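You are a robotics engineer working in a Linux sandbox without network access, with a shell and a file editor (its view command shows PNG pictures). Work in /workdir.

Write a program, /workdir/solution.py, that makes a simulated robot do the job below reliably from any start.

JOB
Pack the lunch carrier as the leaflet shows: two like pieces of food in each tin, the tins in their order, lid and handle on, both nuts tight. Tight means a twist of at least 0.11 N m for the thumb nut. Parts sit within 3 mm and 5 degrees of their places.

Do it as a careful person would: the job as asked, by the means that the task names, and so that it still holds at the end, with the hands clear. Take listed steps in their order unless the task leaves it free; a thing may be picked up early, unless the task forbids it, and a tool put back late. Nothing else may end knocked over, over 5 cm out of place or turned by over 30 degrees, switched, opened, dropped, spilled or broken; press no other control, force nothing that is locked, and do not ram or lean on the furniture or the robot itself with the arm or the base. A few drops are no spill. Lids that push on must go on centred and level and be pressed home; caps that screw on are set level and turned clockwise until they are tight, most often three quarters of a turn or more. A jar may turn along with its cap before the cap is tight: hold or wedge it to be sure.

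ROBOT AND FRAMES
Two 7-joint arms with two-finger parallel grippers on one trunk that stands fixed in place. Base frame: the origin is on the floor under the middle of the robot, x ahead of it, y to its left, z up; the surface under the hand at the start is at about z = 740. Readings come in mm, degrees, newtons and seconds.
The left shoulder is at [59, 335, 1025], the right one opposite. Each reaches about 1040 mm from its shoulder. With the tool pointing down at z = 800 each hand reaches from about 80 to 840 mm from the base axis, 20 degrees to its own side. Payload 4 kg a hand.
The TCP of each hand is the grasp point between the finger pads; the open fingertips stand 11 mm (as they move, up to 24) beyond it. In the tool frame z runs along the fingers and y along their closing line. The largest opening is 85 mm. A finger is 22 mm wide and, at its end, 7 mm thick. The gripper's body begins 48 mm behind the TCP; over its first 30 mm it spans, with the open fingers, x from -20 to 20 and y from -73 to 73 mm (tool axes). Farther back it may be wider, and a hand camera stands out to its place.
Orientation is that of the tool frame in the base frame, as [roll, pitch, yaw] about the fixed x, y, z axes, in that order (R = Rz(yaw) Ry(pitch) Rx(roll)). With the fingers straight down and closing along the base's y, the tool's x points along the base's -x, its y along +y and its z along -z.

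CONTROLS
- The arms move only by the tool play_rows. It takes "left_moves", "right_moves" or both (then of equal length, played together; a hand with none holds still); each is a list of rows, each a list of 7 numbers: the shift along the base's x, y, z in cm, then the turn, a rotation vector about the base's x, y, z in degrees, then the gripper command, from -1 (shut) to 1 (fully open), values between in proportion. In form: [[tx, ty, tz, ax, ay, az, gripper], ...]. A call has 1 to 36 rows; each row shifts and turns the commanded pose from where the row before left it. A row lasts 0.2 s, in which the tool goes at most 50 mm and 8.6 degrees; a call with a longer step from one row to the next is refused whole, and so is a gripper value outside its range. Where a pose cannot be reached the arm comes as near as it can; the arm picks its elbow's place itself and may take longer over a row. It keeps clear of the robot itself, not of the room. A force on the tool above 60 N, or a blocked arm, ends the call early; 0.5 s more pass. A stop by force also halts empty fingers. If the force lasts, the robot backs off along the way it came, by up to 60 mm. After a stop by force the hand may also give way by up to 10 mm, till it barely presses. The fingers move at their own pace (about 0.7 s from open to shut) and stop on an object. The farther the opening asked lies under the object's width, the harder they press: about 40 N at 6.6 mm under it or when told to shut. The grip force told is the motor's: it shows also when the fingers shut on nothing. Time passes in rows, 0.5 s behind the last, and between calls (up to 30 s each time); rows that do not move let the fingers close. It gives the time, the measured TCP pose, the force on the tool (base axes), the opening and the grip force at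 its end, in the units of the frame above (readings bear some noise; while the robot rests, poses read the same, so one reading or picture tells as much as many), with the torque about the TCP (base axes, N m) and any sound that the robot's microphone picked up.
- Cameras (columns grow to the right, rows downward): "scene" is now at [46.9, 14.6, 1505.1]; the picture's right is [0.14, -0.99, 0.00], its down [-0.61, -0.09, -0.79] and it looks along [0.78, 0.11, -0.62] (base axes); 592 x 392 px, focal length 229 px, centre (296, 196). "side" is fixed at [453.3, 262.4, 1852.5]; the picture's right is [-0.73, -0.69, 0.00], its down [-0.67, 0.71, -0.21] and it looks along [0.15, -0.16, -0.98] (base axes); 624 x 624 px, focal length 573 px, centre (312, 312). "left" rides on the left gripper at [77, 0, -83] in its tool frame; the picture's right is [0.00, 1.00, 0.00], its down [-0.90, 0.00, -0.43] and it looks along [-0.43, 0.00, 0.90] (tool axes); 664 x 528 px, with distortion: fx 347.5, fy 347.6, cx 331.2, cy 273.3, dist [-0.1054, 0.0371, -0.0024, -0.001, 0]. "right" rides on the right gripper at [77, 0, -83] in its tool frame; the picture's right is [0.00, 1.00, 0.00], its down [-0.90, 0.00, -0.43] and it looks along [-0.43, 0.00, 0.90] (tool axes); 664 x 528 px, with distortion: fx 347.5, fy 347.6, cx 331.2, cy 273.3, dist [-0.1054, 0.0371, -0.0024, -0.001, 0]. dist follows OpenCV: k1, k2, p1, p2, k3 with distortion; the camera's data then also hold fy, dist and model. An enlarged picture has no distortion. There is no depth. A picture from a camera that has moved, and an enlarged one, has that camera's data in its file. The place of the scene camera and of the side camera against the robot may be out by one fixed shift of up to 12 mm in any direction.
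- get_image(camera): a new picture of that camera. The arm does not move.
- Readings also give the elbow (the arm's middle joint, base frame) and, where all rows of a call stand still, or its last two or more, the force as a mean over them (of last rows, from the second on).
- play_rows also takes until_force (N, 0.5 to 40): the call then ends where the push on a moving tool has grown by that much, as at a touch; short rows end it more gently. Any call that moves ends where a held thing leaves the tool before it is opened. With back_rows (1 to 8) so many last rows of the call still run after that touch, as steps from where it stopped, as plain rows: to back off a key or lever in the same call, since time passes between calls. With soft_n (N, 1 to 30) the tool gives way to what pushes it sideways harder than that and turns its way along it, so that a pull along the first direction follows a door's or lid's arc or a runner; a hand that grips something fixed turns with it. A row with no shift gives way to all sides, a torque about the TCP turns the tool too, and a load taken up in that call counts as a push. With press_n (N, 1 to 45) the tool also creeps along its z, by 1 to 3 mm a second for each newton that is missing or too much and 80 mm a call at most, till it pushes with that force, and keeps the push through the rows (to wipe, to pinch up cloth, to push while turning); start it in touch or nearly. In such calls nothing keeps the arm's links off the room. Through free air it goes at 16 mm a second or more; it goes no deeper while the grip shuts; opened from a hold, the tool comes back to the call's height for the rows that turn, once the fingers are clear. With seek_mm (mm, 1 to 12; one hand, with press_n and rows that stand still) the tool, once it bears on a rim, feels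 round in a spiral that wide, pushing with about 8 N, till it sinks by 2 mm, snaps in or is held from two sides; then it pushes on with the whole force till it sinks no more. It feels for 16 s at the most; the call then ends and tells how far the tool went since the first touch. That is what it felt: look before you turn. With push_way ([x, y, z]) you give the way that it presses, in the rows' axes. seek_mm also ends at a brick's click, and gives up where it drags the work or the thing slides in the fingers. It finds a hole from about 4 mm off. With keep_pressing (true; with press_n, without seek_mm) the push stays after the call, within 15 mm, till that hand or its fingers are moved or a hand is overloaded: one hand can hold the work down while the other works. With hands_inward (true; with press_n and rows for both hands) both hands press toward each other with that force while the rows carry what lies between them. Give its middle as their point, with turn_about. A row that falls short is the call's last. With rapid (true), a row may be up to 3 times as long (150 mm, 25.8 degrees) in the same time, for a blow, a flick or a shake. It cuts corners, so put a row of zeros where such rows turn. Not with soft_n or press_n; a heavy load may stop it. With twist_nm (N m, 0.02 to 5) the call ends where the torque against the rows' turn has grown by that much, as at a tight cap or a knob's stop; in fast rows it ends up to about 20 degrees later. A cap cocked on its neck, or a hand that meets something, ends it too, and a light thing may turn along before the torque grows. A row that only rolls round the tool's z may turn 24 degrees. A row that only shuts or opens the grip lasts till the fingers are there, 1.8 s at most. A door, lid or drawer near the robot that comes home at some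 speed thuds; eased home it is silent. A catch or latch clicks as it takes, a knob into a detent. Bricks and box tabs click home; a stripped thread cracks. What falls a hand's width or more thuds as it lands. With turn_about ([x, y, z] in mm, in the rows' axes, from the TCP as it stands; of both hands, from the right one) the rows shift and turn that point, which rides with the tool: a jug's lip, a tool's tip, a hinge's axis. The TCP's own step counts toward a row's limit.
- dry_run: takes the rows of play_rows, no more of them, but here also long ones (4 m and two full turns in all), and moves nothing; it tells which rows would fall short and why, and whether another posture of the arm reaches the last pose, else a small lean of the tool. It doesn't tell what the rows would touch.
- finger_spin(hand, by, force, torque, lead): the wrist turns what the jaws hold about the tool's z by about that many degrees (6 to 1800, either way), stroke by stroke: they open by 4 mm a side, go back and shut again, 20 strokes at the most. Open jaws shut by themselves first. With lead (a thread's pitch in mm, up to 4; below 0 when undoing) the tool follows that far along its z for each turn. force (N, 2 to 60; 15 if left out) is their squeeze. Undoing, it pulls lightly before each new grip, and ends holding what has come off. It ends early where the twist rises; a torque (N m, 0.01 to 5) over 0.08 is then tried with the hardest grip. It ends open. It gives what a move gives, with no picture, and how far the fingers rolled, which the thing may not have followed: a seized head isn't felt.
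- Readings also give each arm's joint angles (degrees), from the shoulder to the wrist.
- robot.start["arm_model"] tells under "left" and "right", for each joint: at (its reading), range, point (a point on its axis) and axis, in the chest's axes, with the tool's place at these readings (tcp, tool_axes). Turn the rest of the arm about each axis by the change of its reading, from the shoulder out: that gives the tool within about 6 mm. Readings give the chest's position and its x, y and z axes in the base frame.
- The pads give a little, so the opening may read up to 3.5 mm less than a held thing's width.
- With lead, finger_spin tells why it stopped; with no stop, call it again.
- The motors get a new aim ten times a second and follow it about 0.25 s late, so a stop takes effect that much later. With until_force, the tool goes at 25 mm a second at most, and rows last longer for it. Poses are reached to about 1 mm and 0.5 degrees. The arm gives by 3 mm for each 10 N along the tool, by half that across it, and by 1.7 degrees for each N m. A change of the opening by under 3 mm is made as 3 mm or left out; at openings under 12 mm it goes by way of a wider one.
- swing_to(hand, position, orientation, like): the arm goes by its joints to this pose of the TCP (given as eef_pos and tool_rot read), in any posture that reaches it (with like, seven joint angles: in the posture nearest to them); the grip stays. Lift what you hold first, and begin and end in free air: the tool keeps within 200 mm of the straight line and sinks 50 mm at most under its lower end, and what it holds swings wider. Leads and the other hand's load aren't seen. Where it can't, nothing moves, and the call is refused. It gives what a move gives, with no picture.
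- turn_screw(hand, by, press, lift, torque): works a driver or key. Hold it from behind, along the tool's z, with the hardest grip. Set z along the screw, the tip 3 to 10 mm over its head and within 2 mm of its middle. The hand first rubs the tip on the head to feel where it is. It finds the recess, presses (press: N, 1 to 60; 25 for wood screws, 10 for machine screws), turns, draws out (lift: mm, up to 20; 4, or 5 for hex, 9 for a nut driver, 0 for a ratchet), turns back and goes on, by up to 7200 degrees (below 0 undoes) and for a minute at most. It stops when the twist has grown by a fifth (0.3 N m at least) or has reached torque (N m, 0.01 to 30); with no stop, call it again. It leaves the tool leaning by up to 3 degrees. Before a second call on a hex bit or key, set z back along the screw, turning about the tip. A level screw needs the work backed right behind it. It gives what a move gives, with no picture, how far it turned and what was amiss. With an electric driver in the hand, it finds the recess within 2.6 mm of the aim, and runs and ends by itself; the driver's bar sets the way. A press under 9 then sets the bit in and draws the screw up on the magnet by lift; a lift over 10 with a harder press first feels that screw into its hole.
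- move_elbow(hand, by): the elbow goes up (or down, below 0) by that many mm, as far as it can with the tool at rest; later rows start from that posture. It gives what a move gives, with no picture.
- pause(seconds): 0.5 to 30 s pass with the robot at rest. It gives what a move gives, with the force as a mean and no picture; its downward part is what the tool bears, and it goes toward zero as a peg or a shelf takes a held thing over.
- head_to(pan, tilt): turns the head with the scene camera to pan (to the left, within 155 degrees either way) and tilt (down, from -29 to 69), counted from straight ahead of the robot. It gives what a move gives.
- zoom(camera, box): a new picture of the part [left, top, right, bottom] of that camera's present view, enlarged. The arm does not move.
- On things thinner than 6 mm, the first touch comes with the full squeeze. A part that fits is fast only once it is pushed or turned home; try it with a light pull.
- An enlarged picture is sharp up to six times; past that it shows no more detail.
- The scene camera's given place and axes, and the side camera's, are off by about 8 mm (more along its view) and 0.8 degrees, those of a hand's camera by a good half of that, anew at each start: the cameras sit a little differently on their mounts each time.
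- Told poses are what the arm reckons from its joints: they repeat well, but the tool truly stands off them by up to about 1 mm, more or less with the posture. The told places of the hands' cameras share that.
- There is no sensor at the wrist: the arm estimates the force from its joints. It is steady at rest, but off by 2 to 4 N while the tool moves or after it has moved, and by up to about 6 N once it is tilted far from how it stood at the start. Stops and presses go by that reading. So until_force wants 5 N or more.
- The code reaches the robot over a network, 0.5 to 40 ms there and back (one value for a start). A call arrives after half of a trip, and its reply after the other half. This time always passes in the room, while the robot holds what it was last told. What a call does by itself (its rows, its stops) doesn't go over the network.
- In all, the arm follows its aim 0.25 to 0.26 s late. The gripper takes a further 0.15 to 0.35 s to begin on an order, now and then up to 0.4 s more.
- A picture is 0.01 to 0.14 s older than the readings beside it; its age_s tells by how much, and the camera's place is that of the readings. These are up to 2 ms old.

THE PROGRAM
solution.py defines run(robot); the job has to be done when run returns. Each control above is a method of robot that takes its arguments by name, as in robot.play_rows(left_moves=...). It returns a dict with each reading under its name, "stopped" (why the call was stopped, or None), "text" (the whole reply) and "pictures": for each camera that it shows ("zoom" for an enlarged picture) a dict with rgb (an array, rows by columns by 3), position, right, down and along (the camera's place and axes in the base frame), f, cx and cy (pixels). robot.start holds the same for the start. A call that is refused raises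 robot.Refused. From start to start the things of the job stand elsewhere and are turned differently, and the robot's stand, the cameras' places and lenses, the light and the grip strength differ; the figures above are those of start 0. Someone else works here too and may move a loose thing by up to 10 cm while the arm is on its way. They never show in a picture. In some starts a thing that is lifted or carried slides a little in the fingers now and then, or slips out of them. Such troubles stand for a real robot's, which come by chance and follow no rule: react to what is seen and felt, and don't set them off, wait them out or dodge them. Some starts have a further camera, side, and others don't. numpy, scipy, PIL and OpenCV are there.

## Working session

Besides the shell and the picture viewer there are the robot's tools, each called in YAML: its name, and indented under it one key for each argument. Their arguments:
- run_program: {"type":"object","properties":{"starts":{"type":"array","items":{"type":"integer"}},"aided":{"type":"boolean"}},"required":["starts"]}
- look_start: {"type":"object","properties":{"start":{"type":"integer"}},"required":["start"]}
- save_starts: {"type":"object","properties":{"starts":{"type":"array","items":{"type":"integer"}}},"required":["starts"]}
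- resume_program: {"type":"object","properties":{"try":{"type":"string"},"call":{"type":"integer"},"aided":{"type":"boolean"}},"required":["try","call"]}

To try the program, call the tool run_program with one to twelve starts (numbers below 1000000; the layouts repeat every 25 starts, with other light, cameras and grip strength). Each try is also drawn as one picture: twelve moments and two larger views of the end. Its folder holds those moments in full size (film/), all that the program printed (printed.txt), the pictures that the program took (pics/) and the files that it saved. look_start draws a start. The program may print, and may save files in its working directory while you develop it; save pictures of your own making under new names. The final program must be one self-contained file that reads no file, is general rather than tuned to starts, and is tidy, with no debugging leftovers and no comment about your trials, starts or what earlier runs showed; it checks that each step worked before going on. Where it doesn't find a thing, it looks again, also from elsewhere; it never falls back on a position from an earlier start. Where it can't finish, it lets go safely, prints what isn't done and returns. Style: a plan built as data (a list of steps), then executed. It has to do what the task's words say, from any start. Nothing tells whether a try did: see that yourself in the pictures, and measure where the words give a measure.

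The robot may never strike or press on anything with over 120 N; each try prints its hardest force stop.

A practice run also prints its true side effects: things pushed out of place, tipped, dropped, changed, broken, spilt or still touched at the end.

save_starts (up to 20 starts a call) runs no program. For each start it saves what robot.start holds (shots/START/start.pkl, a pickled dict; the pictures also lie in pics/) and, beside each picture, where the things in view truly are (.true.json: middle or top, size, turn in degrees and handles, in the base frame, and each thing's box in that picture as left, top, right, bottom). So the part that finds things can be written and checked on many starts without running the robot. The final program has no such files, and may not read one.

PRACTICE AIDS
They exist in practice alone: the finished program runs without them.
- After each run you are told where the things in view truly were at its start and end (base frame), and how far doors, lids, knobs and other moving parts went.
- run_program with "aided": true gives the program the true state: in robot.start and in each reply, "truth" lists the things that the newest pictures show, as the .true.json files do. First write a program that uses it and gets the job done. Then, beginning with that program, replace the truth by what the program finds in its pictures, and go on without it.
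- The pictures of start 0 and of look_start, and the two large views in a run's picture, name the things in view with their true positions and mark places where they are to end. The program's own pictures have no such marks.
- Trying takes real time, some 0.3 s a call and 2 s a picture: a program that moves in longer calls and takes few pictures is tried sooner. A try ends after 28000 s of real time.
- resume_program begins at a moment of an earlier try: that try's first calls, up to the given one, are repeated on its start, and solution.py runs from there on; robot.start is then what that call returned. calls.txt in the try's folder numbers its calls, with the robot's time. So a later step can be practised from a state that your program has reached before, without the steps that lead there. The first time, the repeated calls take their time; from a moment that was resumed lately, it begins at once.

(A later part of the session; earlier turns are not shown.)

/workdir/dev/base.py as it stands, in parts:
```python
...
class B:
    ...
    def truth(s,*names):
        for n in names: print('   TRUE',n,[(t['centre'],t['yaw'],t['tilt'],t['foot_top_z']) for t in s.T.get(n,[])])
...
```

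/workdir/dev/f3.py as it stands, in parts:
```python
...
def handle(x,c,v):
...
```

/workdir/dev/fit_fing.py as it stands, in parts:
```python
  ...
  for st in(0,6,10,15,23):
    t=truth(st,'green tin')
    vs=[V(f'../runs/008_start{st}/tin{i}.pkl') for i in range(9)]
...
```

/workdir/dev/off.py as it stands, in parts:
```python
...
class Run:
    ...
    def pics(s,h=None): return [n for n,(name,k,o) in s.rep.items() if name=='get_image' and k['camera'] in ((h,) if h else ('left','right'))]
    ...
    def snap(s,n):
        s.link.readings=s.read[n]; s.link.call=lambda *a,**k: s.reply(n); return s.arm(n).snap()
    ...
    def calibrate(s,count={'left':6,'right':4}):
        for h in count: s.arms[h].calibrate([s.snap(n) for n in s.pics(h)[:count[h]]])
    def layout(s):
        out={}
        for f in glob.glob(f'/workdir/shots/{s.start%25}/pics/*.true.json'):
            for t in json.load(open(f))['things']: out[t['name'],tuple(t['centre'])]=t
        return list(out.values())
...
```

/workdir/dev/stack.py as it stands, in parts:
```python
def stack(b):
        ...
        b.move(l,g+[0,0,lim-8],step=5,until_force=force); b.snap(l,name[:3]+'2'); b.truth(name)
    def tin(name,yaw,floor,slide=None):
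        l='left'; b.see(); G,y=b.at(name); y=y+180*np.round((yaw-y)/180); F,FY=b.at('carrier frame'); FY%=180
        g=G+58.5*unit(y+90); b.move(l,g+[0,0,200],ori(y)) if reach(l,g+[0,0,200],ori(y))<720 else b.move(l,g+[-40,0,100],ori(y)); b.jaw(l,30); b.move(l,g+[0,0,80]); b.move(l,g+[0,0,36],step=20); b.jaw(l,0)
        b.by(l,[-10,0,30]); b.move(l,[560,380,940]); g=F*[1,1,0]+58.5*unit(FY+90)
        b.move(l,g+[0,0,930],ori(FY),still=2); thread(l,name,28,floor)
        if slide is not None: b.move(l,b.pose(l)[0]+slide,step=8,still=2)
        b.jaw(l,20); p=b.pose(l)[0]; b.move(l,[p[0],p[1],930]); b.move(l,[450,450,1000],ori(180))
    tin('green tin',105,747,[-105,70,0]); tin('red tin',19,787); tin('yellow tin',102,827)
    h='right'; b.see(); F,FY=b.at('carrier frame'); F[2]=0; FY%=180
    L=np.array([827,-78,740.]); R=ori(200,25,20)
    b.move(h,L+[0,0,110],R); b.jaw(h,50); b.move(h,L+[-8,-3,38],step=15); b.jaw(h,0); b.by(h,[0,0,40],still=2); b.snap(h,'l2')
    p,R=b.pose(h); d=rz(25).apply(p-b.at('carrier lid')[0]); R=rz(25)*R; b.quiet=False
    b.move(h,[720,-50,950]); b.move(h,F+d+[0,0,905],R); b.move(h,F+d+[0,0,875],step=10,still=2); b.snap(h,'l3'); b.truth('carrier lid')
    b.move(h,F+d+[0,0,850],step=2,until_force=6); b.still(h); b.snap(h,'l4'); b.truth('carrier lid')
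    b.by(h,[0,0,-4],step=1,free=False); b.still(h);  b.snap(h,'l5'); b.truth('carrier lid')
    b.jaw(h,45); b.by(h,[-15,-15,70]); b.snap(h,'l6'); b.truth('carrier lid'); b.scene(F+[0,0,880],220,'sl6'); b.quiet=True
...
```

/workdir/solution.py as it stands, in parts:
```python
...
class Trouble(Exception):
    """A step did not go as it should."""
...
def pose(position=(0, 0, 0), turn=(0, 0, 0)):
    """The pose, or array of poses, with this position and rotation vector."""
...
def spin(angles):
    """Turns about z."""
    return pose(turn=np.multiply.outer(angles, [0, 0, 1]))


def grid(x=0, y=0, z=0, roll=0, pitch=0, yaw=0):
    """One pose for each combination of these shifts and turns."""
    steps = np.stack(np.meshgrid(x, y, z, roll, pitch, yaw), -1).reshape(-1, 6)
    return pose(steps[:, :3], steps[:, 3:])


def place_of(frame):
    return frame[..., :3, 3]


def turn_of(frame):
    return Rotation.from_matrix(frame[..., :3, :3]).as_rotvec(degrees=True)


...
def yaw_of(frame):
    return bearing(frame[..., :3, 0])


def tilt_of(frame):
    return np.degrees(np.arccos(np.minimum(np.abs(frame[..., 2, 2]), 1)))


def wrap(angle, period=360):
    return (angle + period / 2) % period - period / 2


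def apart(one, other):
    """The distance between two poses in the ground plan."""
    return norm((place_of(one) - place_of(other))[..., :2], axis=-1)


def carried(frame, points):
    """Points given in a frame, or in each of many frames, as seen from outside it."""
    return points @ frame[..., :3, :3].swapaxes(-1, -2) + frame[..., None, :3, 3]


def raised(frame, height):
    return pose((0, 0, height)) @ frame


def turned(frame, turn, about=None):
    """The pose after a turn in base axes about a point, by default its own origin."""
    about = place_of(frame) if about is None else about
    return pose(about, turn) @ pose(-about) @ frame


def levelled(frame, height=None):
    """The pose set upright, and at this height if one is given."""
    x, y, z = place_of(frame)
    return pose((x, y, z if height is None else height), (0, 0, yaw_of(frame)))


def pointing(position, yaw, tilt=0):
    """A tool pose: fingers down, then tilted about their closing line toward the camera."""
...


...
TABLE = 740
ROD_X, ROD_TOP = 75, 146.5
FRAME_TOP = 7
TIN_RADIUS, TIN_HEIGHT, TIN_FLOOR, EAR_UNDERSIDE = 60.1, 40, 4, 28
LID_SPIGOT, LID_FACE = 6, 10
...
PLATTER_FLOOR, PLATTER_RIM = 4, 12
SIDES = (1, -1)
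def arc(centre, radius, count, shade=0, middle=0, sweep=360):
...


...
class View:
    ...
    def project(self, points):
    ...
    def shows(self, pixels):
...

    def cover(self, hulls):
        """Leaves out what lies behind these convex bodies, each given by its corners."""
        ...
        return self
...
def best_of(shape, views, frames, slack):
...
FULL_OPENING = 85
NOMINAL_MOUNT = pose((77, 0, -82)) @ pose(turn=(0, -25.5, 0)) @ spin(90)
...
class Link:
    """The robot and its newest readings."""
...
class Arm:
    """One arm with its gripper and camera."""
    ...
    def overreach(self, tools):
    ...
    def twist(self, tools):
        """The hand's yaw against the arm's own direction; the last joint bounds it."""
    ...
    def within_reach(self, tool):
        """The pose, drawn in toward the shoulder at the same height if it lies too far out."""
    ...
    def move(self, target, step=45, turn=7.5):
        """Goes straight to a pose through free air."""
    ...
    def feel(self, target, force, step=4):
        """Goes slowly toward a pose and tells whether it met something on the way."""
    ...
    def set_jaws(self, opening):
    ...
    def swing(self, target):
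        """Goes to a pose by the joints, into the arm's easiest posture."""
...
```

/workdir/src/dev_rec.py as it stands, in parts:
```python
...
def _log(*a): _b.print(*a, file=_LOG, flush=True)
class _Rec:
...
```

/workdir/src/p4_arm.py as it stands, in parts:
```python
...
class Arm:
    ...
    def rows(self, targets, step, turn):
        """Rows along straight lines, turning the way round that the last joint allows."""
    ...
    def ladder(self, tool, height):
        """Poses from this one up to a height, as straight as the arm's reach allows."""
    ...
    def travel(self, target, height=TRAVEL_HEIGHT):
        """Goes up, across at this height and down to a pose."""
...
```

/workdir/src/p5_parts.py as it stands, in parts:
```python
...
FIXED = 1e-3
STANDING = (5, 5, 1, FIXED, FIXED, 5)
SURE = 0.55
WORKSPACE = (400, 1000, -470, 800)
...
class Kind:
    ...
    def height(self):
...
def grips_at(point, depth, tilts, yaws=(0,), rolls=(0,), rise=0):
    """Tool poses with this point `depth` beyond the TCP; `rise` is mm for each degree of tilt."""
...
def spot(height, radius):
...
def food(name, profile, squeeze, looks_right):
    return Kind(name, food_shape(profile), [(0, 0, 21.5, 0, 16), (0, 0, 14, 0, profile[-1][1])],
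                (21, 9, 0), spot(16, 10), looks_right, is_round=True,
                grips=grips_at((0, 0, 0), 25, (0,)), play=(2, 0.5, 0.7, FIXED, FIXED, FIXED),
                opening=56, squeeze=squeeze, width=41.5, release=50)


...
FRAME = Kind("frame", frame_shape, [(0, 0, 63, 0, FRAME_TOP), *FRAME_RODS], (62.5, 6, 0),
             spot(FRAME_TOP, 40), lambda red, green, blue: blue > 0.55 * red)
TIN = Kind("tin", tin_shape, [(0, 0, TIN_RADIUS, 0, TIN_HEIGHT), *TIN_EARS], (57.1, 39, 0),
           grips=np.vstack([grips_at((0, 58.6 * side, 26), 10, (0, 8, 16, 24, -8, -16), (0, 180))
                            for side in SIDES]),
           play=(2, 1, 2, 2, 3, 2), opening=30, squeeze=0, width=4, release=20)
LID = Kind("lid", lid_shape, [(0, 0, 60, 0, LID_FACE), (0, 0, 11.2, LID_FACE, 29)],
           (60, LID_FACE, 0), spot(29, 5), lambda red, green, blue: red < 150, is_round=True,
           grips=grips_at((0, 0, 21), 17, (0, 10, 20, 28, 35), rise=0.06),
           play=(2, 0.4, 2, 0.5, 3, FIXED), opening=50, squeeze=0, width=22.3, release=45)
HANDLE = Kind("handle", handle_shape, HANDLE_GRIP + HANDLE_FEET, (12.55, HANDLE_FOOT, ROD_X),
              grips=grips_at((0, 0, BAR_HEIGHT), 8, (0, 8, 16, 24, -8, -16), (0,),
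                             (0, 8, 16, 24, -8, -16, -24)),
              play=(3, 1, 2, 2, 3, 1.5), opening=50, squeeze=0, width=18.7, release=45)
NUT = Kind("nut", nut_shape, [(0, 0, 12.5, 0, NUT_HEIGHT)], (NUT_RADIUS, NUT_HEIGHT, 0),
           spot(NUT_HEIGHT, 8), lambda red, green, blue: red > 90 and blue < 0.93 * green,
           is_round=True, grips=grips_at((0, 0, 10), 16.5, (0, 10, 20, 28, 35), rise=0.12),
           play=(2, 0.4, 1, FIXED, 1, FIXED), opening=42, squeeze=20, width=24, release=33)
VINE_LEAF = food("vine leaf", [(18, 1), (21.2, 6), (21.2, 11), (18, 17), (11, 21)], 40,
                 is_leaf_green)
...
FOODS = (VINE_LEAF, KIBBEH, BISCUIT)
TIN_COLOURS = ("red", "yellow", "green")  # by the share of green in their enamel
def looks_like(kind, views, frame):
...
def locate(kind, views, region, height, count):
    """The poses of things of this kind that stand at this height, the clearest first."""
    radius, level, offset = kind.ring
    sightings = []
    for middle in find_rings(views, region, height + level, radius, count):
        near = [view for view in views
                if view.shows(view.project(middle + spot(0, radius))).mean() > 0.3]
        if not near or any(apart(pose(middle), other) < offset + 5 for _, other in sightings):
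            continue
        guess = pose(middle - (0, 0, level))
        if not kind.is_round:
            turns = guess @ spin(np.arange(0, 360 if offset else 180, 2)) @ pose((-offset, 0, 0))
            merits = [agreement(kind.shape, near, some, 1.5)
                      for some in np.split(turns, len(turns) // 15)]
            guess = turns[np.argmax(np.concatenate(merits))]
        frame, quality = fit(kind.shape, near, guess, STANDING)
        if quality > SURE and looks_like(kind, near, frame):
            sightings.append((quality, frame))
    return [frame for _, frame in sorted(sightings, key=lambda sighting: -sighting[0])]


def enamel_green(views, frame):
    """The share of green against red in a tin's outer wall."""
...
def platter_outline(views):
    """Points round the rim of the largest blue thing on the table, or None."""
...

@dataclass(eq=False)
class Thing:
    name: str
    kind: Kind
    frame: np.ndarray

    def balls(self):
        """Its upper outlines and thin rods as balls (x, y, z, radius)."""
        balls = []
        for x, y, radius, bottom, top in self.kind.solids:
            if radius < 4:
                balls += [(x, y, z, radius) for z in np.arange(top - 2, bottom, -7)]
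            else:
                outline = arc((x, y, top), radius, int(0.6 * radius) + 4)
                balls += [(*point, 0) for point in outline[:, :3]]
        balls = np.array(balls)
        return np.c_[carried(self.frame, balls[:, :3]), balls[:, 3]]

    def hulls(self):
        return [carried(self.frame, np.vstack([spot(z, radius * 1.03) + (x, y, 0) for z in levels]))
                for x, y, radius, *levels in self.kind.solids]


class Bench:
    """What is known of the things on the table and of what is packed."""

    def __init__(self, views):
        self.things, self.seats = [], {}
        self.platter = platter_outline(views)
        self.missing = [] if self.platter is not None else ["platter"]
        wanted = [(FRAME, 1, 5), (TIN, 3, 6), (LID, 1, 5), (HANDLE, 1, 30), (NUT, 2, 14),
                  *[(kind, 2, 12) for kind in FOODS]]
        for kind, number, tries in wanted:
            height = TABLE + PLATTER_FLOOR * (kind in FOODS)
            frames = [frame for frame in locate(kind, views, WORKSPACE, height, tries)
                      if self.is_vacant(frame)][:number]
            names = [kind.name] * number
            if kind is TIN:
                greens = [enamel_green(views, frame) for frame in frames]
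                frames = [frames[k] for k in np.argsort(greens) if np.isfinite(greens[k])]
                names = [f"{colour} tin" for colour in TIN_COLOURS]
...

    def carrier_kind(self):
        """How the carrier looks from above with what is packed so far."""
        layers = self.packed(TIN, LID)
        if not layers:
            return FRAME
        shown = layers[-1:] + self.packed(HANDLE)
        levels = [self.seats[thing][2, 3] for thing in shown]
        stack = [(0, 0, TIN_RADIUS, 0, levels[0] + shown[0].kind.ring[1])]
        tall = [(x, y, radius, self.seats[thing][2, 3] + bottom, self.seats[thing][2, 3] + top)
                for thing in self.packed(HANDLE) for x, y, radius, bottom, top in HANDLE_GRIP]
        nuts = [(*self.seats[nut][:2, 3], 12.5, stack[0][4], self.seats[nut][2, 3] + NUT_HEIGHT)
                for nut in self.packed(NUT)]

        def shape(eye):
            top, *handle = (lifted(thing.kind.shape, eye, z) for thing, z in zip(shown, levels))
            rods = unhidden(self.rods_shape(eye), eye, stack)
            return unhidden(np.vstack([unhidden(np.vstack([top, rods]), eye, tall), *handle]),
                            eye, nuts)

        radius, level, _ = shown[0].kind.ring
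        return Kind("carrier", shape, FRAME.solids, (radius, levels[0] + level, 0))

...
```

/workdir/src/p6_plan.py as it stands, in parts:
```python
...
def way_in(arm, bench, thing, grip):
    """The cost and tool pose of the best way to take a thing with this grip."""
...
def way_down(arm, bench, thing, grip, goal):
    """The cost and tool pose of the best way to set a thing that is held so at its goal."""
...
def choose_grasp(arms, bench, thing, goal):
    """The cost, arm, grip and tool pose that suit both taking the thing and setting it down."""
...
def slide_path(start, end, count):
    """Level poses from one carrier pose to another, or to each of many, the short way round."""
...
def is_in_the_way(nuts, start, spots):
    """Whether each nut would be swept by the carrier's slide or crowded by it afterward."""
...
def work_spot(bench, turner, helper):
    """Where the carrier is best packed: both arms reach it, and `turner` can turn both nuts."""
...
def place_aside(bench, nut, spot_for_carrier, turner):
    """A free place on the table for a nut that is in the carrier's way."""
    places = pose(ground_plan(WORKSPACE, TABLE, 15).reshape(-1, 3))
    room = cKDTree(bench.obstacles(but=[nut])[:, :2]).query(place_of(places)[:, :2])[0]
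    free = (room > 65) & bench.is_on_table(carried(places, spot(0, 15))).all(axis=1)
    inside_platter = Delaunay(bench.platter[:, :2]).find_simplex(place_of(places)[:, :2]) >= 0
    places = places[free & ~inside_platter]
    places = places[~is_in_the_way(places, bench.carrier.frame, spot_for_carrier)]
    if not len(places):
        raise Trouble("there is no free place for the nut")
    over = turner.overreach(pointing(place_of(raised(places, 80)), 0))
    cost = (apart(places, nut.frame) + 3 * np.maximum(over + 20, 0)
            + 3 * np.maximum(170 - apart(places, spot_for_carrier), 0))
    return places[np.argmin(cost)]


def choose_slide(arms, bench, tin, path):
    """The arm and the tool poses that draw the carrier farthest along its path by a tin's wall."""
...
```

View /workdir/dev/m1.png

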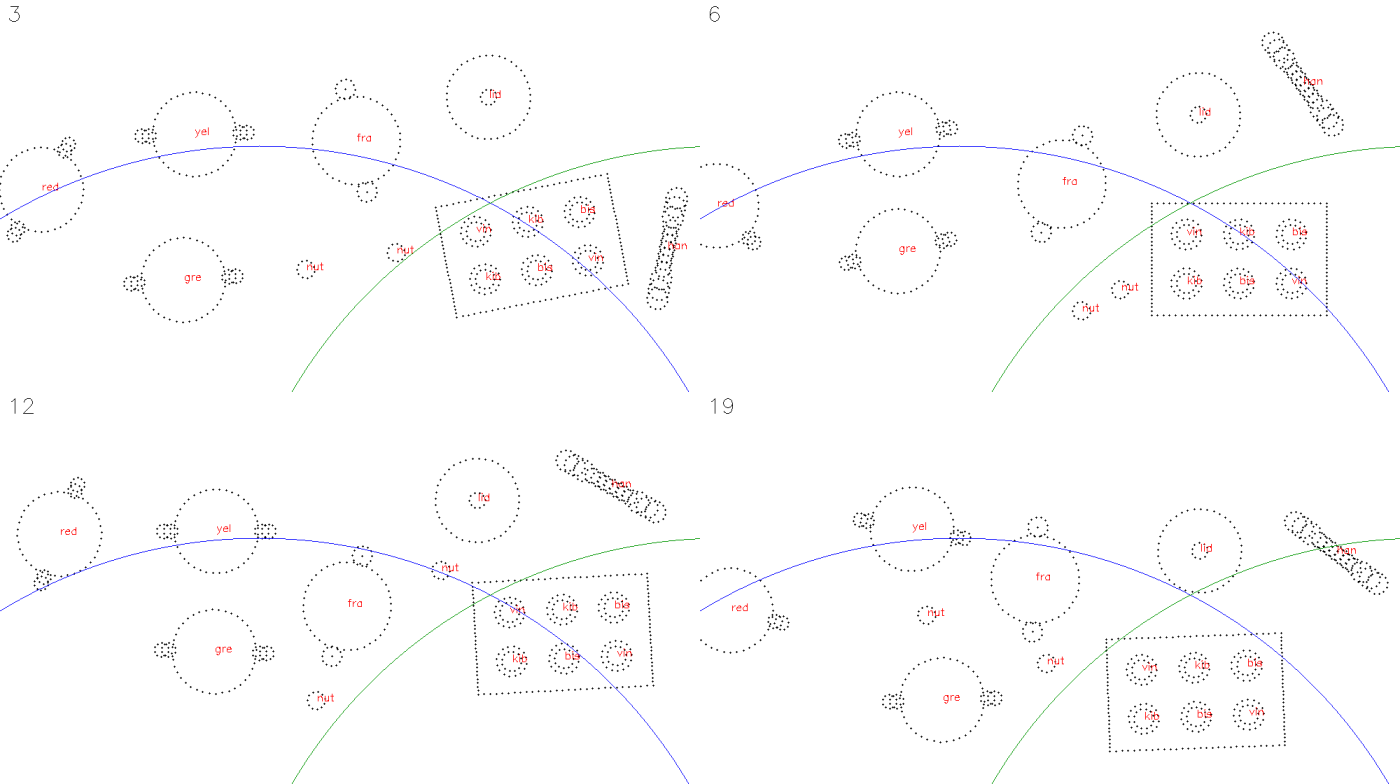

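```bash
cd /workdir && python3 - <<'EOF'
p='src/p5_parts.py'; s=open(p).read()
s=s.replace("grips=grips_at((0, 0, 0), 25, (0,)), play=(2, 0.5, 0.7, FIXED, FIXED, FIXED),","grips=grips_at((0, 0, 3), 22, (0, 6, 12), rise=0.12),\n                play=(2, 0.5, 0.7, FIXED, FIXED, FIXED),")
old=s[s.index("@dataclass(eq=False)\nclass Thing"):]
new='''@dataclass(eq=False)
class Thing:
    name: str
    kind: Kind
    frame: np.ndarray = None

    def balls(self):
        """Its upper outlines and thin rods as balls (x, y, z, radius)."""
        balls = []
        for x, y, radius, bottom, top in self.kind.solids:
            if radius < 4:
                balls += [(x, y, z, radius) for z in np.arange(top - 2, bottom, -7)]
            else:
                outline = arc((x, y, top), radius, int(0.6 * radius) + 4)
                balls += [(*point, 0) for point in outline[:, :3]]
        balls = np.array(balls)
        return np.c_[carried(self.frame, balls[:, :3]), balls[:, 3]]

    def hulls(self):
        return [carried(self.frame, np.vstack([spot(z, radius * 1.03) + (x, y, 0) for z in levels]))
                for x, y, radius, *levels in self.kind.solids]

    def covers(self, frame):
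        """Whether it stands where this pose is."""
        x, y, z = place_of(inv(self.frame) @ frame)
        return abs(z) < 30 and any(np.hypot(x - cx, y - cy) < radius
                                   for cx, cy, radius, *_ in self.kind.solids)


class Bench:
    """What is known of the things on the table and of what is packed."""

    def __init__(self):
        self.carrier = Thing("frame", FRAME)
        self.parts = [*[Thing(f"{colour} tin", TIN) for colour in TIN_COLOURS],
                      *[Thing(kind.name, kind) for kind in (LID, HANDLE, NUT, NUT, *FOODS, *FOODS)]]
        self.seats = {}  # for each packed part, its pose on the carrier
        self.platter = None

    @property
    def loose(self):
        return [thing for thing in self.parts if thing not in self.seats]

    def packed(self, *kinds):
        return [thing for thing in self.seats if thing.kind in kinds]

    def others(self, but=()):
        return [thing for thing in (self.carrier, *self.parts)
                if thing not in but and thing.frame is not None]

    def obstacles(self, but=()):
        return np.vstack([np.c_[self.platter, np.zeros(len(self.platter))],
                          *[thing.balls() for thing in self.others(but)]])

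    def top(self):
        """The height of the carrier with all that is packed."""
        return max(thing.frame[2, 3] + thing.kind.height for thing in (self.carrier, *self.seats))

    def is_on_table(self, points):
        """Whether the points lie among the things, which all stand on the table."""
        return is_within(self.obstacles(), points)

    def floor_under(self, frame):
        """The height at which a loose thing rests here."""
        tins = self.packed(TIN)
        if tins and not self.packed(LID) and apart(frame, tins[-1].frame) < TIN_RADIUS - 15:
            return tins[-1].frame[2, 3] + TIN_FLOOR
        return TABLE + PLATTER_FLOOR * is_within(self.platter, place_of(frame))

    def note(self, thing, frame):
        """Notes where a thing is; the carrier's ends keep their names and its contents follow."""
        if thing is self.carrier and thing.frame is not None:
            frame = frame @ spin(180 * (abs(wrap(yaw_of(frame) - yaw_of(thing.frame))) > 90))
            for part, seat in self.seats.items():
                part.frame = frame @ seat
        thing.frame = frame

    def search(self, things, views, region, count):
        """The poses of what looks like these like things and is not known as something else."""
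        kind = self.carrier_kind() if things == [self.carrier] else things[0].kind
        known = [thing for thing in self.others(things) if kind.name != "carrier"
                 or thing not in self.seats]
        floors = {TABLE}
        if kind in (NUT, *FOODS):
            floors |= {TABLE + PLATTER_FLOOR, self.floor_under(self.carrier.frame)}
        sightings = [(quality, frame) for floor in floors
                     for quality, frame in locate(kind, views, region, floor, count)
                     if (len(floors) == 1 or self.floor_under(frame) == floor)
                     and not any(thing.covers(frame) for thing in known)]
        return [frame for _, frame in sorted(sightings, key=lambda sighting: -sighting[0])]

    def take_stock(self, views):
        """Finds all that stands loose in pictures of the whole table; tells what it misses."""
        self.platter = platter_outline(views)
        if self.platter is None:
            return ["platter"]
        missing = []
        standing = self.loose + [self.carrier] * (not self.seats)
        for kind, count in ((FRAME, 5), (TIN, 6), (LID, 6), (HANDLE, 30), (NUT, 14),
                            *[(food, 12) for food in FOODS]):
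            things = [thing for thing in standing if thing.kind is kind]
            frames = self.search(things, views, WORKSPACE, count)[:len(things)] if things else []
            if kind is TIN:
                greens = [enamel_green(views, frame) for frame in frames]
                frames = [frames[k] for k in np.argsort(greens) if np.isfinite(greens[k])]
            if len(frames) == len(things):
                for thing, frame in zip(things, frames):
                    self.note(thing, frame)
            elif kind is FRAME:
                return [kind.name]
            else:
                missing.append(kind.name)
        return missing

    def confirm(self, thing, views, spread=STANDING):
        """Measures a thing where it should be; tells whether it is there."""
        kind = self.carrier_kind() if thing is self.carrier else thing.kind
        frame, quality = fit(kind.shape, views, thing.frame, spread)
        if quality > SURE and looks_like(kind, views, frame):
            self.note(thing, frame)
            return True
        return False

    def follow(self, thing, views):
        """Finds a thing where it should be or where it has been moved; tells whether it could."""
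        if self.confirm(thing, views):
            return True
        x, y, _ = place_of(thing.frame)
        frames = self.search([thing], views, (x - 140, x + 140, y - 140, y + 140), 12)
        if frames:
            self.note(thing, frames[0])
        return bool(frames)

''' + s[s.index("    def carrier_kind(self)"):]
s=s.replace(old,new)
s=s.replace('''    """The poses of things of this kind that stand at this height, the clearest first."""''','''    """The agreement and pose of each thing of this kind that stands at this height."""''')
s=s.replace("    return [frame for _, frame in sorted(sightings, key=lambda sighting: -sighting[0])]\n\n\ndef enamel_green","    return sightings\n\n\ndef enamel_green")
s=s.replace('''@dataclass(eq=False)
class Thing''','''def is_within(outline, points):
    """Whether the points lie inside the outline's convex hull in the ground plan."""
    return Delaunay(outline[:, :2]).find_simplex(points[..., :2]) >= 0


@dataclass(eq=False)
class Thing''')
open(p,'w').write(s)

p='src/p6_plan.py'; s=open(p).read()
s=s.replace("    inside_platter = Delaunay(bench.platter[:, :2]).find_simplex(place_of(places)[:, :2]) >= 0\n    places = places[free & ~inside_platter]\n","    places = places[free & ~is_within(bench.platter, place_of(places))]\n")
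s+='''

def overlook(arm, tool, point, height):
    """The hand turned as `tool`, at this height, with the point well in its camera's view."""
    sight, offset = tool[:3, :3] @ (-0.3, 0, 1), tool[:3, :3] @ place_of(NOMINAL_MOUNT)
    eye = point + sight * (height + offset[2] - point[2]) / sight[2]
    return arm.within_reach(pose(eye - offset - place_of(tool)) @ tool)


def vantage(arm, view, tool, points):
    """A pose level with `tool` from which most of the points show past what `view` has covered."""
    shifts = grid(*[np.arange(-135, 136, 15)] * 2)
    tools = arm.within_reach(shifts @ tool)
    margins = np.vstack([points + shift for shift in spot(0, 8)[::4]])
    shown = view.shows(view.project(carried(view.tool @ inv(tools), margins))).mean(axis=1)
    return tools[np.argmax(shown - 0.0012 * apart(tools, tool))]
'''
open(p,'w').write(s)
EOF
cat > src/p7_job.py <<'EOF'
# ---------------------------------------------------------------------------------- the job

PARKING = {"left": pointing((430, 480, 1020), 180), "right": pointing((450, -380, 1020), 180)}
SURVEY_STOPS = {"left": (570, 350, 130), "right": (-290, -60)}
SURVEY_STANCES = ((510, 1060, 35), (590, 1020, 20), (440, 1040, 40))  # x, z and tilt
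SLIPS = grid(x=np.arange(-6, 7, 2), z=np.arange(-4, 15, 2), pitch=np.arange(-18, 19, 3))
NUT_SEAT, NUT_ON_ROD, NUT_GRIP, PITCH = 135, 141, 27.5, 1
STROKE = 40


class Packer:
    """The robot at its bench; its public steps can be begun again after any trouble."""

    def __init__(self, robot):
        link = Link(robot)
        self.arms = self.turner, self.helper = Arm(link, "left"), Arm(link, "right")
        self.bench = Bench()

    # Moving and looking

    def use(self, arm):
        """Sends the other arm out of this one's way."""
        for other in self.arms:
            if other is not arm:
                self.park(other)
        arm.is_parked = False

    def park(self, arm):
        if not arm.is_parked:
            arm.move(*arm.ladder(arm.tool, TRAVEL_HEIGHT))
            arm.swing(PARKING[arm.side])
            arm.is_parked = True

    def scan(self, arm, x, z, tilt):
        """Views of this arm's side of the table; they also calibrate its camera."""
        self.use(arm)
        snapshots = []
        arm.opening = FULL_OPENING
        for y in SURVEY_STOPS[arm.side]:
            arm.move(pointing((x, y, z), 180, tilt))
            snapshots.append(arm.snap())
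            arm.set_jaws(FULL_OPENING - arm.opening)
            snapshots.append(arm.snap())
        arm.calibrate(snapshots)
        return [arm.view(snapshot) for snapshot in snapshots]

    def survey(self):
        """Finds everything on the table, from other stances if the first does not do."""
        for stance in SURVEY_STANCES:
            for arm in self.arms:
                self.park(arm)
            views = [view for arm in self.arms[::-1] for view in self.scan(arm, *stance)]
            missing = self.bench.take_stock(views)
            if not missing:
                return
        raise Trouble(f"not seen: {', '.join(missing)}")

    def look(self, arm):
        """A view past the fingers and their load, which also tells how the load lies in them."""
        view, thing = arm.view(), arm.load
        if thing is None:
            return view
        shape, play = thing.kind.shape, thing.kind.play
        frame, quality = fit(shape, [view], view.tool @ inv(arm.grip), play)
        if quality < 0.7:
            slipped = best_of(shape, [view], view.tool @ SLIPS @ inv(arm.grip), 1)
            frame, quality = max((frame, quality), fit(shape, [view], slipped, play),
                                 key=lambda result: result[1])
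        if quality < 0.45:
            self.lose(arm)
        thing.frame, arm.grip = frame, inv(frame) @ view.tool
        return view.cover(thing.hulls())

    def lose(self, arm):
        thing, frame = arm.load, arm.tool @ inv(arm.grip)
        thing.frame, arm.load = levelled(frame, self.bench.floor_under(frame)), None
        raise Trouble(f"the {thing.name} is not in the hand")

    def find(self, arm, thing, view):
        """Finds a thing from here or else from round about; tells whether it was where expected."""
        expected, here = thing.frame, arm.tool
        elsewhere = iter(arm.within_reach(pose(spot(0, 90)[::4]) @ here))
        while not self.bench.follow(thing, [view]):
            tool = next(elsewhere, None)
            if tool is None:
                if arm.load is None:
                    self.survey()
                raise Trouble(f"the {thing.name} is not where it was")
            arm.travel(tool)
            view = self.look(arm)
        for other in self.bench.loose:
            rim = carried(other.frame, spot(other.kind.ring[1], other.kind.ring[0] + 5))
            if (other not in (thing, arm.load) and apart(other.frame, thing.frame) < 260
                    and view.shows(view.project(rim)).all()):
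                self.bench.follow(other, [view])
        turn = 0 if thing.kind.is_round else wrap(yaw_of(thing.frame) - yaw_of(expected), 180)
        return apart(thing.frame, expected) < 10 and abs(turn) < 8

    # Taking

    def approach(self, thing, choose):
        """Brings the hand just over a thing; `choose` gives the cost, arm, grip and tool pose."""
        for _ in range(3):
            cost, arm, grip, tool = choose()
            if not np.isfinite(cost):
                raise Trouble(f"no hand can take the {thing.name}")
            self.use(arm)
            arm.move(*arm.ladder(arm.tool, TRAVEL_HEIGHT))
            arm.opening = thing.kind.opening
            arm.travel(overlook(arm, tool, place_of(thing.frame), TRAVEL_HEIGHT))
            target = self.bench.carrier if thing in self.bench.seats else thing
            if self.find(arm, target, arm.view()):
                break
        else:
            raise Trouble(f"the {thing.name} does not stay in one place")
        cost, tool = way_in(arm, self.bench, thing, grip)
        if not np.isfinite(cost):
            raise Trouble(f"there is no room round the {thing.name}")
        arm.travel(raised(tool, 45))
        seen = thing.frame
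        if not self.bench.confirm(target, [arm.view()]):
            raise Trouble(f"the {thing.name} has been moved")
        return arm, levelled(thing.frame, seen[2, 3]) @ inv(levelled(seen)) @ tool

    def grasp(self, arm, thing, tool):
        """Goes down to the tool pose, shuts the fingers and checks what lies between them."""
        kind = thing.kind
        if kind in FOODS:
            if not arm.feel(raised(tool, 4), raised(tool, -14), force=5, step=2.5):
                raise Trouble(f"there is no floor under the {thing.name}")
            lift = arm.tool[2, 3] + 2.7 - tool[2, 3]
            if lift > 4:
                raise Trouble(f"the fingers met something by the {thing.name}")
            arm.move(raised(tool, lift))
            thing.frame = raised(thing.frame, lift)
        elif arm.feel(tool, force=7):
            raise Trouble(f"the fingers met something by the {thing.name}")
        arm.set_jaws(kind.squeeze)
        if abs(arm.gap - kind.width) > 2.7:
            arm.set_jaws(kind.opening)
            raise Trouble(f"the fingers did not close on the {thing.name}")

    def take(self, thing, goal):
        """Picks a thing up in a way that suits its goal, and returns the arm."""
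        arm, tool = self.approach(thing, lambda: choose_grasp(self.arms, self.bench, thing, goal))
        self.grasp(arm, thing, tool)
        arm.load, arm.grip = thing, inv(thing.frame) @ arm.tool
        arm.move(raised(arm.tool, 25), step=9)
        return arm

    # Putting

    def let_go(self, arm):
        thing = arm.load
        thing.frame, arm.load = arm.tool @ inv(arm.grip), None
        arm.set_jaws(thing.kind.release)

    def set_down(self, arm, goal):
        """Stands the load at a free place."""
        kind = arm.load.kind
        self.look(arm)
        cost, tool = way_down(arm, self.bench, arm.load, arm.grip, goal)
        if not np.isfinite(cost):
            raise Trouble(f"the {arm.load.name} cannot be set down")
        rest = tool @ inv(arm.grip)
        arm.travel(raised(tool, 20))
        self.look(arm)
        arm.feel(raised(rest @ arm.grip, 0.5 if kind in FOODS else -2), force=6, step=3)
        thing = arm.load
        self.let_go(arm)
        thing.frame = levelled(thing.frame, goal[2, 3])

    def guide(self, kind, seat):
        """The edges of the carrier that a part of this kind has to be fitted to."""
        if kind in (TIN, HANDLE):
            return self.bench.rods_shape
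        return self.bench.carrier_kind().shape

    def aim(self, arm, seat, entry):
        """Brings the load just over where it enters; returns its seated pose on the carrier."""
        bench, thing, carrier = self.bench, arm.load, self.bench.carrier
        view = self.look(arm)
        for _ in range(3):
            goal = carrier.frame @ seat
            cost, tool = way_down(arm, bench, thing, arm.grip, goal)
            if not np.isfinite(cost):
                raise Trouble(f"the {thing.name} cannot be brought to its place")
            rest = inv(carrier.frame) @ tool @ inv(arm.grip)
            above = raised(tool, bench.top() + 18 - goal[2, 3])
            edges = self.guide(thing.kind, seat)(view.eye(inv(above) @ view.tool @ carrier.frame)
                                                 * 0 + place_of(inv(carrier.frame) @ above @ arm.mount))
            arm.travel(vantage(arm, view, above, carried(carrier.frame, edges[:, :3])))
            view = self.look(arm)
            if self.find(arm, carrier, view):
                break
        else:
            raise Trouble("the carrier does not stay in one place")
        views = [view]
        tool = carrier.frame @ rest @ arm.grip
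        arm.travel(raised(tool, entry + 7), above[2, 3])
        views.append(self.look(arm))
        if not bench.confirm(carrier, views):
            raise Trouble("the carrier has been moved")
        frame, quality = fit(self.guide(thing.kind, seat), views, carrier.frame,
                             (1, 1, FIXED, FIXED, FIXED, 1), (1.5, 1, 0.7, 0.7))
        bench.note(carrier, frame)
        return rest

    def lower(self, arm, rest, entry):
        """Feels the load down from over its entry to its seat."""
        thing = arm.load
        tool = self.bench.carrier.frame @ rest @ arm.grip
        if thing.kind in FOODS:
            arm.feel(raised(tool, entry), raised(tool, 1), force=6)
        elif thing.kind in (TIN, HANDLE):
            if not arm.feel(raised(tool, entry + 3), raised(tool, entry - 10), force=5, step=2):
                self.look(arm)
                if tilt_of(thing.frame) < 3:
                    arm.feel(raised(tool, -3), force=8, step=5)
        else:
            arm.feel(raised(tool, entry + 3), raised(tool, -3), force=5, step=1.5)
        if arm.tool[2, 3] - tool[2, 3] > 2.5:
            arm.move(raised(tool, entry + 7), step=8)
            raise Trouble(f"the {thing.name} did not go in")

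    def inspect(self, arm, thing, seat):
        """Looks whether a part that has been let go sits at its seat, and notes it as packed."""
        bench, carrier = self.bench, self.bench.carrier
        arm.travel(overlook(arm, arm.tool, place_of(thing.frame), bench.top() + 75), bench.top() + 75)
        views = [arm.view()]
        spread = (2, 2, 2, 2, 2, FIXED if thing.kind.is_round else 2)
        if thing.kind in FOODS:
            spread = (3, 3, FIXED, FIXED, FIXED, FIXED)
        frame, quality = fit(thing.kind.shape, views, levelled(thing.frame, (carrier.frame @ seat)[2, 3]), spread)
        bench.seats[thing] = seat
        is_there = bench.confirm(carrier, views)
        error = inv(thing.frame) @ frame
        if not (is_there and quality > 0.45 and norm(place_of(error)) < 2.7 and tilt_of(error) < 2.5):
            del bench.seats[thing]
            thing.frame = frame
            raise Trouble(f"the {thing.name} does not sit right")

    # Steps

    def pack(self, name, seat):
        """Brings a loose part of this name to its seat on the carrier."""
        bench = self.bench
        arm = next((arm for arm in self.arms if arm.load), None)
        if arm is None:
            goal = bench.carrier.frame @ seat
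            thing = min((thing for thing in bench.loose if thing.name == name),
                        key=lambda thing: apart(thing.frame, goal))
            arm = self.take(thing, goal)
        thing = arm.load
        entry = {TIN: ROD_TOP - EAR_UNDERSIDE - seat[2, 3], HANDLE: ROD_TOP - seat[2, 3],
                 NUT: ROD_TOP - seat[2, 3], LID: LID_SPIGOT}.get(thing.kind, TIN_HEIGHT - TIN_FLOOR)
        self.lower(arm, self.aim(arm, seat, entry), entry)
        self.let_go(arm)
        self.inspect(arm, thing, seat)

    def draw_near(self):
        """Slides the carrier by its tin to where both hands can work on it."""
        bench, carrier = self.bench, self.bench.carrier
        target = work_spot(bench, self.turner, self.helper)
        for nut in [thing for thing in bench.loose if thing.kind is NUT]:
            if is_in_the_way([nut.frame], carrier.frame, target)[0]:
                goal = place_aside(bench, nut, target, self.turner)
                holder = next((arm for arm in self.arms if arm.load is nut), None)
                self.set_down(holder or self.take(nut, goal), goal)
        for _ in range(3):
            if apart(carrier.frame, target) < 12 and abs(wrap(yaw_of(target) - yaw_of(carrier.frame), 180)) < 8:
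                return
            self.slide(target)
        raise Trouble("the carrier does not come along")

    def slide(self, target):
        bench, carrier = self.bench, self.bench.carrier
        tin = bench.packed(TIN)[-1]

        def choose():
            return choose_slide(self.arms, bench, tin, slide_path(carrier.frame, target, 25))

        arm, tool = self.approach(tin, lambda: (*choose()[:3], choose()[3][:1].reshape(4, 4)))
        path = slide_path(carrier.frame, target, 25)[:len(choose()[3])]
        tools = path @ inv(path[0]) @ tool
        self.grasp(arm, tin, tool)
        arm.feel(*tools[1:], force=15, step=8)
        bench.note(carrier, levelled(arm.tool @ inv(tool) @ carrier.frame, carrier.frame[2, 3]))
        arm.set_jaws(TIN.release)
        arm.travel(overlook(arm, arm.tool, place_of(carrier.frame), TRAVEL_HEIGHT))
        self.find(arm, carrier, arm.view())

    # Nuts

    def nut_at(self, side):
        return next(nut for nut in self.bench.packed(NUT) if self.bench.seats[nut][0, 3] * side > 0)

    def stroke(self, side, sweep):
        """The first and last tool pose of a clockwise stroke that keeps clear of the handle."""
        nut, arm = self.nut_at(side), self.turner
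        yaw = yaw_of(self.bench.carrier.frame) + 90 - 90 * side
        angles = np.arange(STROKE, -STROKE - 1, -2)
        tools = pointing(place_of(nut.frame) + (0, 0, NUT_GRIP), yaw + angles)
        able = (np.abs(arm.twist(tools) - 180) < TWIST_SPAN + 8) & (arm.overreach(tools) < 0)
        if able.sum() < 10:
            raise Trouble("the nut is out of reach")
        tools, spare = tools[able], max(able.sum() - 1 - sweep // 2, 0)
        return tools[spare // 2], tools[-1 - spare // 2]

    def gauge(self, side, views):
        """Measures the carrier and one nut; returns how far that stands over its seat."""
        bench, nut, carrier = self.bench, self.nut_at(side), self.bench.carrier
        nut_frame, quality = fit(nut_shape, views, nut.frame, (2, 2, 1, FIXED, FIXED, FIXED))
        shape = bench.carrier_kind().shape
        guess = pose((place_of(nut_frame) - place_of(nut.frame)) * (1, 1, 0)) @ carrier.frame
        turns = turned(guess, np.outer(np.arange(-30, 5), (0, 0, 1)), place_of(nut_frame))
        frame, other = fit(shape, views, best_of(shape, views, turns, 0.8), (1, 1, 1, FIXED, FIXED, 2))
        if min(quality, other) < 0.4:
            raise Trouble("the nut is not where it was")
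        bench.seats[nut] = inv(frame) @ nut_frame
        bench.note(carrier, frame)
        return bench.seats[nut][2, 3] - NUT_SEAT

    def screw(self, side, until_gap=None):
        """Turns a nut down to this gap, or else until its twist takes the whole carrier along."""
        arm, bench, carrier = self.turner, self.bench, self.bench.carrier
        self.use(arm)
        arm.move(*arm.ladder(arm.tool, TRAVEL_HEIGHT))
        arm.opening = NUT.release
        arm.travel(overlook(arm, self.stroke(side, 2 * STROKE)[0], place_of(carrier.frame) + (0, 0, 135), TRAVEL_HEIGHT + 20))
        self.find(arm, carrier, arm.view())
        arm.travel(raised(self.stroke(side, 2 * STROKE)[1], 30))
        views = [arm.view()]
        gap = self.gauge(side, views)
        arm.move(raised(self.stroke(side, 2 * STROKE)[0], 30), turn=20)
        gap = self.gauge(side, views + [arm.view()])
        if arm.feel(self.stroke(side, 2 * STROKE)[0], force=7):
            raise Trouble("the fingers met something by the nut")
        for _ in range(70):
            if until_gap is not None and gap < until_gap:
                return
            first, last = self.stroke(side, 2 * STROKE if gap > 0.5 else 20)
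            if norm(place_of(first) - place_of(arm.tool)) > 0.8 or abs(wrap(yaw_of(first) - yaw_of(arm.tool))) > 2:
                arm.move(first, turn=20)
            yaw = yaw_of(carrier.frame)
            arm.set_jaws(NUT.squeeze)
            sweep = (yaw_of(first) - yaw_of(last)) % 360
            arm.play([*arm.rows([raised(last, -PITCH * sweep / 360)], 1, 10), np.zeros(6), np.zeros(6)])
            arm.set_jaws(NUT.release)
            views = [arm.view()]
            gap = self.gauge(side, views)
            arm.move(self.stroke(side, 2 * STROKE)[0], turn=20)
            gap = self.gauge(side, views + [arm.view()])
            if wrap(yaw - yaw_of(carrier.frame)) > 4:
                if gap > 2.5:
                    raise Trouble("the nut is stuck above its seat")
                return
        raise Trouble("the nut does not come tight")

    def finish(self):
        for arm in self.arms:
            self.park(arm)

    def recover(self):
        """Brings the hands up and finds out what they still hold."""
        for arm in self.arms:
            if not arm.is_parked:
                arm.move(*arm.ladder(arm.tool, TRAVEL_HEIGHT))


@dataclass(frozen=True)
class Step:
    title: str
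    action: Callable
    arguments: tuple = ()


def packing(name, x=0, y=0, z=0):
    return Step(f"pack the {name}", Packer.pack, (name, pose((x, y, z))))


def filling(food, tier):
    return [packing(food, y=29 * side, z=FRAME_TOP + TIN_HEIGHT * tier + TIN_FLOOR) for side in SIDES]


PLAN = [
    Step("find the parts", Packer.survey),
    packing("green tin", z=FRAME_TOP),
    Step("draw the carrier near", Packer.draw_near),
    *filling("vine leaf", 0),
    packing("red tin", z=FRAME_TOP + TIN_HEIGHT),
    *filling("kibbeh", 1),
    packing("yellow tin", z=FRAME_TOP + 2 * TIN_HEIGHT),
    *filling("biscuit", 2),
    packing("lid", z=121),
    packing("handle", z=131),
    packing("nut", x=ROD_X, z=NUT_ON_ROD),
    Step("run the first nut down", Packer.screw, (1, 1.3)),
    packing("nut", x=-ROD_X, z=NUT_ON_ROD),
    Step("tighten the second nut", Packer.screw, (-1,)),
    Step("tighten the first nut", Packer.screw, (1,)),
    Step("try the second nut again", Packer.screw, (-1,)),
    Step("take the hands away", Packer.finish),
]
ATTEMPTS = 4


def run(robot):
    packer = Packer(robot)
    for number, step in enumerate(PLAN):
        for attempt in range(ATTEMPTS):
            try:
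                if attempt:
                    packer.recover()
                step.action(packer, *step.arguments)
                break
            except Trouble as trouble:
                print(f"{step.title}: {trouble}")
        else:
            print("Not done: " + "; ".join(step.title for step in PLAN[number:]))
            return
    print("The lunch carrier is packed.")
EOF
cat > src/dev_trace.py <<'EOF'
_fit=fit; _run=run; _R=[None]; _P=[None]
_NAMES={'tin_shape':' tin','frame_shape':'frame','lid_shape':'lid','handle_shape':'handle','nut_shape':'nut','shape':'frame','rods_shape':'frame'}
import sys as _sys
def _s(T): return f'{np.round(place_of(T),1)} y{yaw_of(T):.1f} t{tilt_of(T):.1f}'
def fit(shape,views,guess,spread,*a):
    f,q=_fit(shape,views,guess,spread,*a); who=_sys._getframe(1).f_code.co_name
    if who=='confirm': who=_sys._getframe(2).f_code.co_name
    if who not in('locate','calibrate'):
        nm=_NAMES.get(shape.__name__); d=inv(guess)@f
        ts=[t for n,l in _R[0].truth.items() for t in l if (nm in n if nm else any(w in n for w in('vine','kibbeh','biscuit')))]
        tr=''
        if ts:
            h=lambda t:(t['foot_top_z'][1]-t['foot_top_z'][0])/2
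            t=min(ts,key=lambda t:norm(np.array(t['centre'])-carried(f,np.array([[0,0,h(t)]]))[0]))
            e=carried(f,np.array([[0,0,h(t) if t['tilt']<3 else {' tin':20,'handle':31,'lid':14.5,'nut':8}.get(nm,11)]]))[0]-t['centre']
            tr=f"| err {e} yaw {wrap(yaw_of(f)-t['yaw'],180):.1f} ttilt {t['tilt']}"
        _log(f'     {who} {shape.__name__[:6]} v{len(views)} q{q:.2f} {_s(f)} d{place_of(d)}{turn_of(d)}',tr)
    return f,q
def print(*a): _b.print(*a); _log('!!',*a)
def _step(step):
    def act(p,*a):
        _P[0]=p; _log(f'== {step.title} #{_R[0].n} t{_R[0].t} cpu{_time.process_time():.0f}'); return step.action(p,*a)
    return Step(step.title,act,step.arguments)
PLAN=[_step(s) for s in PLAN][:_LAST]
def run(robot):
    _R[0]=robot if isinstance(robot,_Rec) else _Rec(robot)
    try: _run(_R[0])
    except Exception: _log(_tb.format_exc()); _b.print(_tb.format_exc()[-600:])
    _log(f'== end #{_R[0].n} t{_R[0].t} cpu{_time.process_time():.0f}')
EOF
cat > build.sh <<'EOF'
#!/bin/bash
# build.sh [final | N]: N = number of plan steps to run, with tracing
cd /workdir
python3 - "$1" <<'PY'
import sys,glob
parts=[open(f).read().strip('\n') for f in sorted(glob.glob('src/p[0-9]_*.py'))]
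s='\n\n\n'.join(parts)+'\n'
if sys.argv[1]!='final': s+=open('src/dev_rec.py').read()+f'_LAST={sys.argv[1] or 99}\n'+open('src/dev_trace.py').read()
open('solution.py','w').write(s)
PY
python3 -m py_compile solution.py; rm -rf __pycache__
EOF
chmod +x build.sh
cat > dev/t6.py <<'EOF'
from off import *
for d in sorted(glob.glob('/workdir/runs/020_start*')):
    r=Run(d); r.calibrate(); vs=[r.view(n) for n in r.pics()]; L=r.layout(); t0=time.time()
    b=Bench(); miss=b.take_stock(vs); out=[]
    for t in b.others():
        tr=[x for x in L if t.name in x['name']]; e=min(norm(place_of(t.frame)[:2]-x['centre'][:2]) for x in tr); out.append(f'{e:.0f}')
    pl=[x for x in L if 'platter' in x['name']][0]
    print(r.start,miss,' '.join(out),'platter',b.platter[:,:2].mean(0)-pl['centre'][:2],norm(b.platter[0]-b.platter[29]).round(),norm(b.platter[30]-b.platter[59]).round(),[round(enamel_green(vs,t.frame),2) for t in b.parts[:3] if t.frame is not None],round(time.time()-t0,1))
EOF
cd dev; export OMP_NUM_THREADS=1; python3 t6.py
```

```text
26 [] 1 0 1 1 1 0 1 2 1 1 1 1 1 1 platter [-0.09  1.55] 250.0 159.0 [np.float64(0.21), np.float64(0.65), np.float64(1.06)] 11.0
28 [] 1 1 1 1 1 1 1 0 1 0 0 1 0 0 platter [-0.48 -0.86] 160.0 250.0 [np.float64(0.27), np.float64(0.7), np.float64(1.28)] 11.0
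30 [] 1 1 2 2 2 2 2 2 1 2 2 2 2 2 platter [-1.97  1.2 ] 160.0 251.0 [np.float64(0.28), np.float64(0.68), np.float64(1.22)] 10.8
32 [] 1 1 1 1 0 2 1 0 2 2 1 2 1 1 platter [-1.49  1.55] 251.0 159.0 [np.float64(0.29), np.float64(0.67), np.float64(1.43)] 10.2
34 [] 1 2 2 2 2 1 1 1 2 1 1 2 2 1 platter [-1.21  0.73] 160.0 250.0 [np.float64(0.24), np.float64(0.68), np.float64(1.22)] 10.1
36 [] 1 1 1 1 1 1 0 0 1 1 0 1 1 1 platter [0.81 1.27] 160.0 252.0 [np.float64(0.33), np.float64(0.72), np.float64(1.38)] 9.8
38 [] 3 3 3 1 4 4 2 3 4 3 3 3 3 3 platter [-0.59  0.01] 255.0 161.0 [np.float64(0.25), np.float64(0.68), np.float64(1.28)] 10.7
40 [] 1 0 0 1 2 1 1 1 1 1 1 1 1 1 platter [1.61 0.08] 251.0 159.0 [np.float64(0.2), np.float64(0.67), np.float64(1.26)] 10.3
42 [] 1 1 1 1 0 1 1 1 1 0 1 1 1 0 platter [-0.73 -0.86] 250.0 160.0 [np.float64(0.29), np.float64(0.71), np.float64(1.3)] 11.3
44 [] 1 1 1 1 1 1 0 0 1 1 1 1 1 1 platter [-0.44  0.09] 159.0 250.0 [np.float64(0.3), np.float64(0.7), np.float64(1.13)] 10.9
```

```bash
cd /workdir && python3 - <<'EOF'
p='src/p7_job.py'; s=open(p).read()
s=s.replace('''            edges = self.guide(thing.kind, seat)(view.eye(inv(above) @ view.tool @ carrier.frame)
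                                                 * 0 + place_of(inv(carrier.frame) @ above @ arm.mount))
''','''            edges = self.guide(thing.kind, seat)(place_of(inv(carrier.frame) @ above @ arm.mount))
''')
open(p,'w').write(s)
EOF
./build.sh 6
```

```text
(no output)
```

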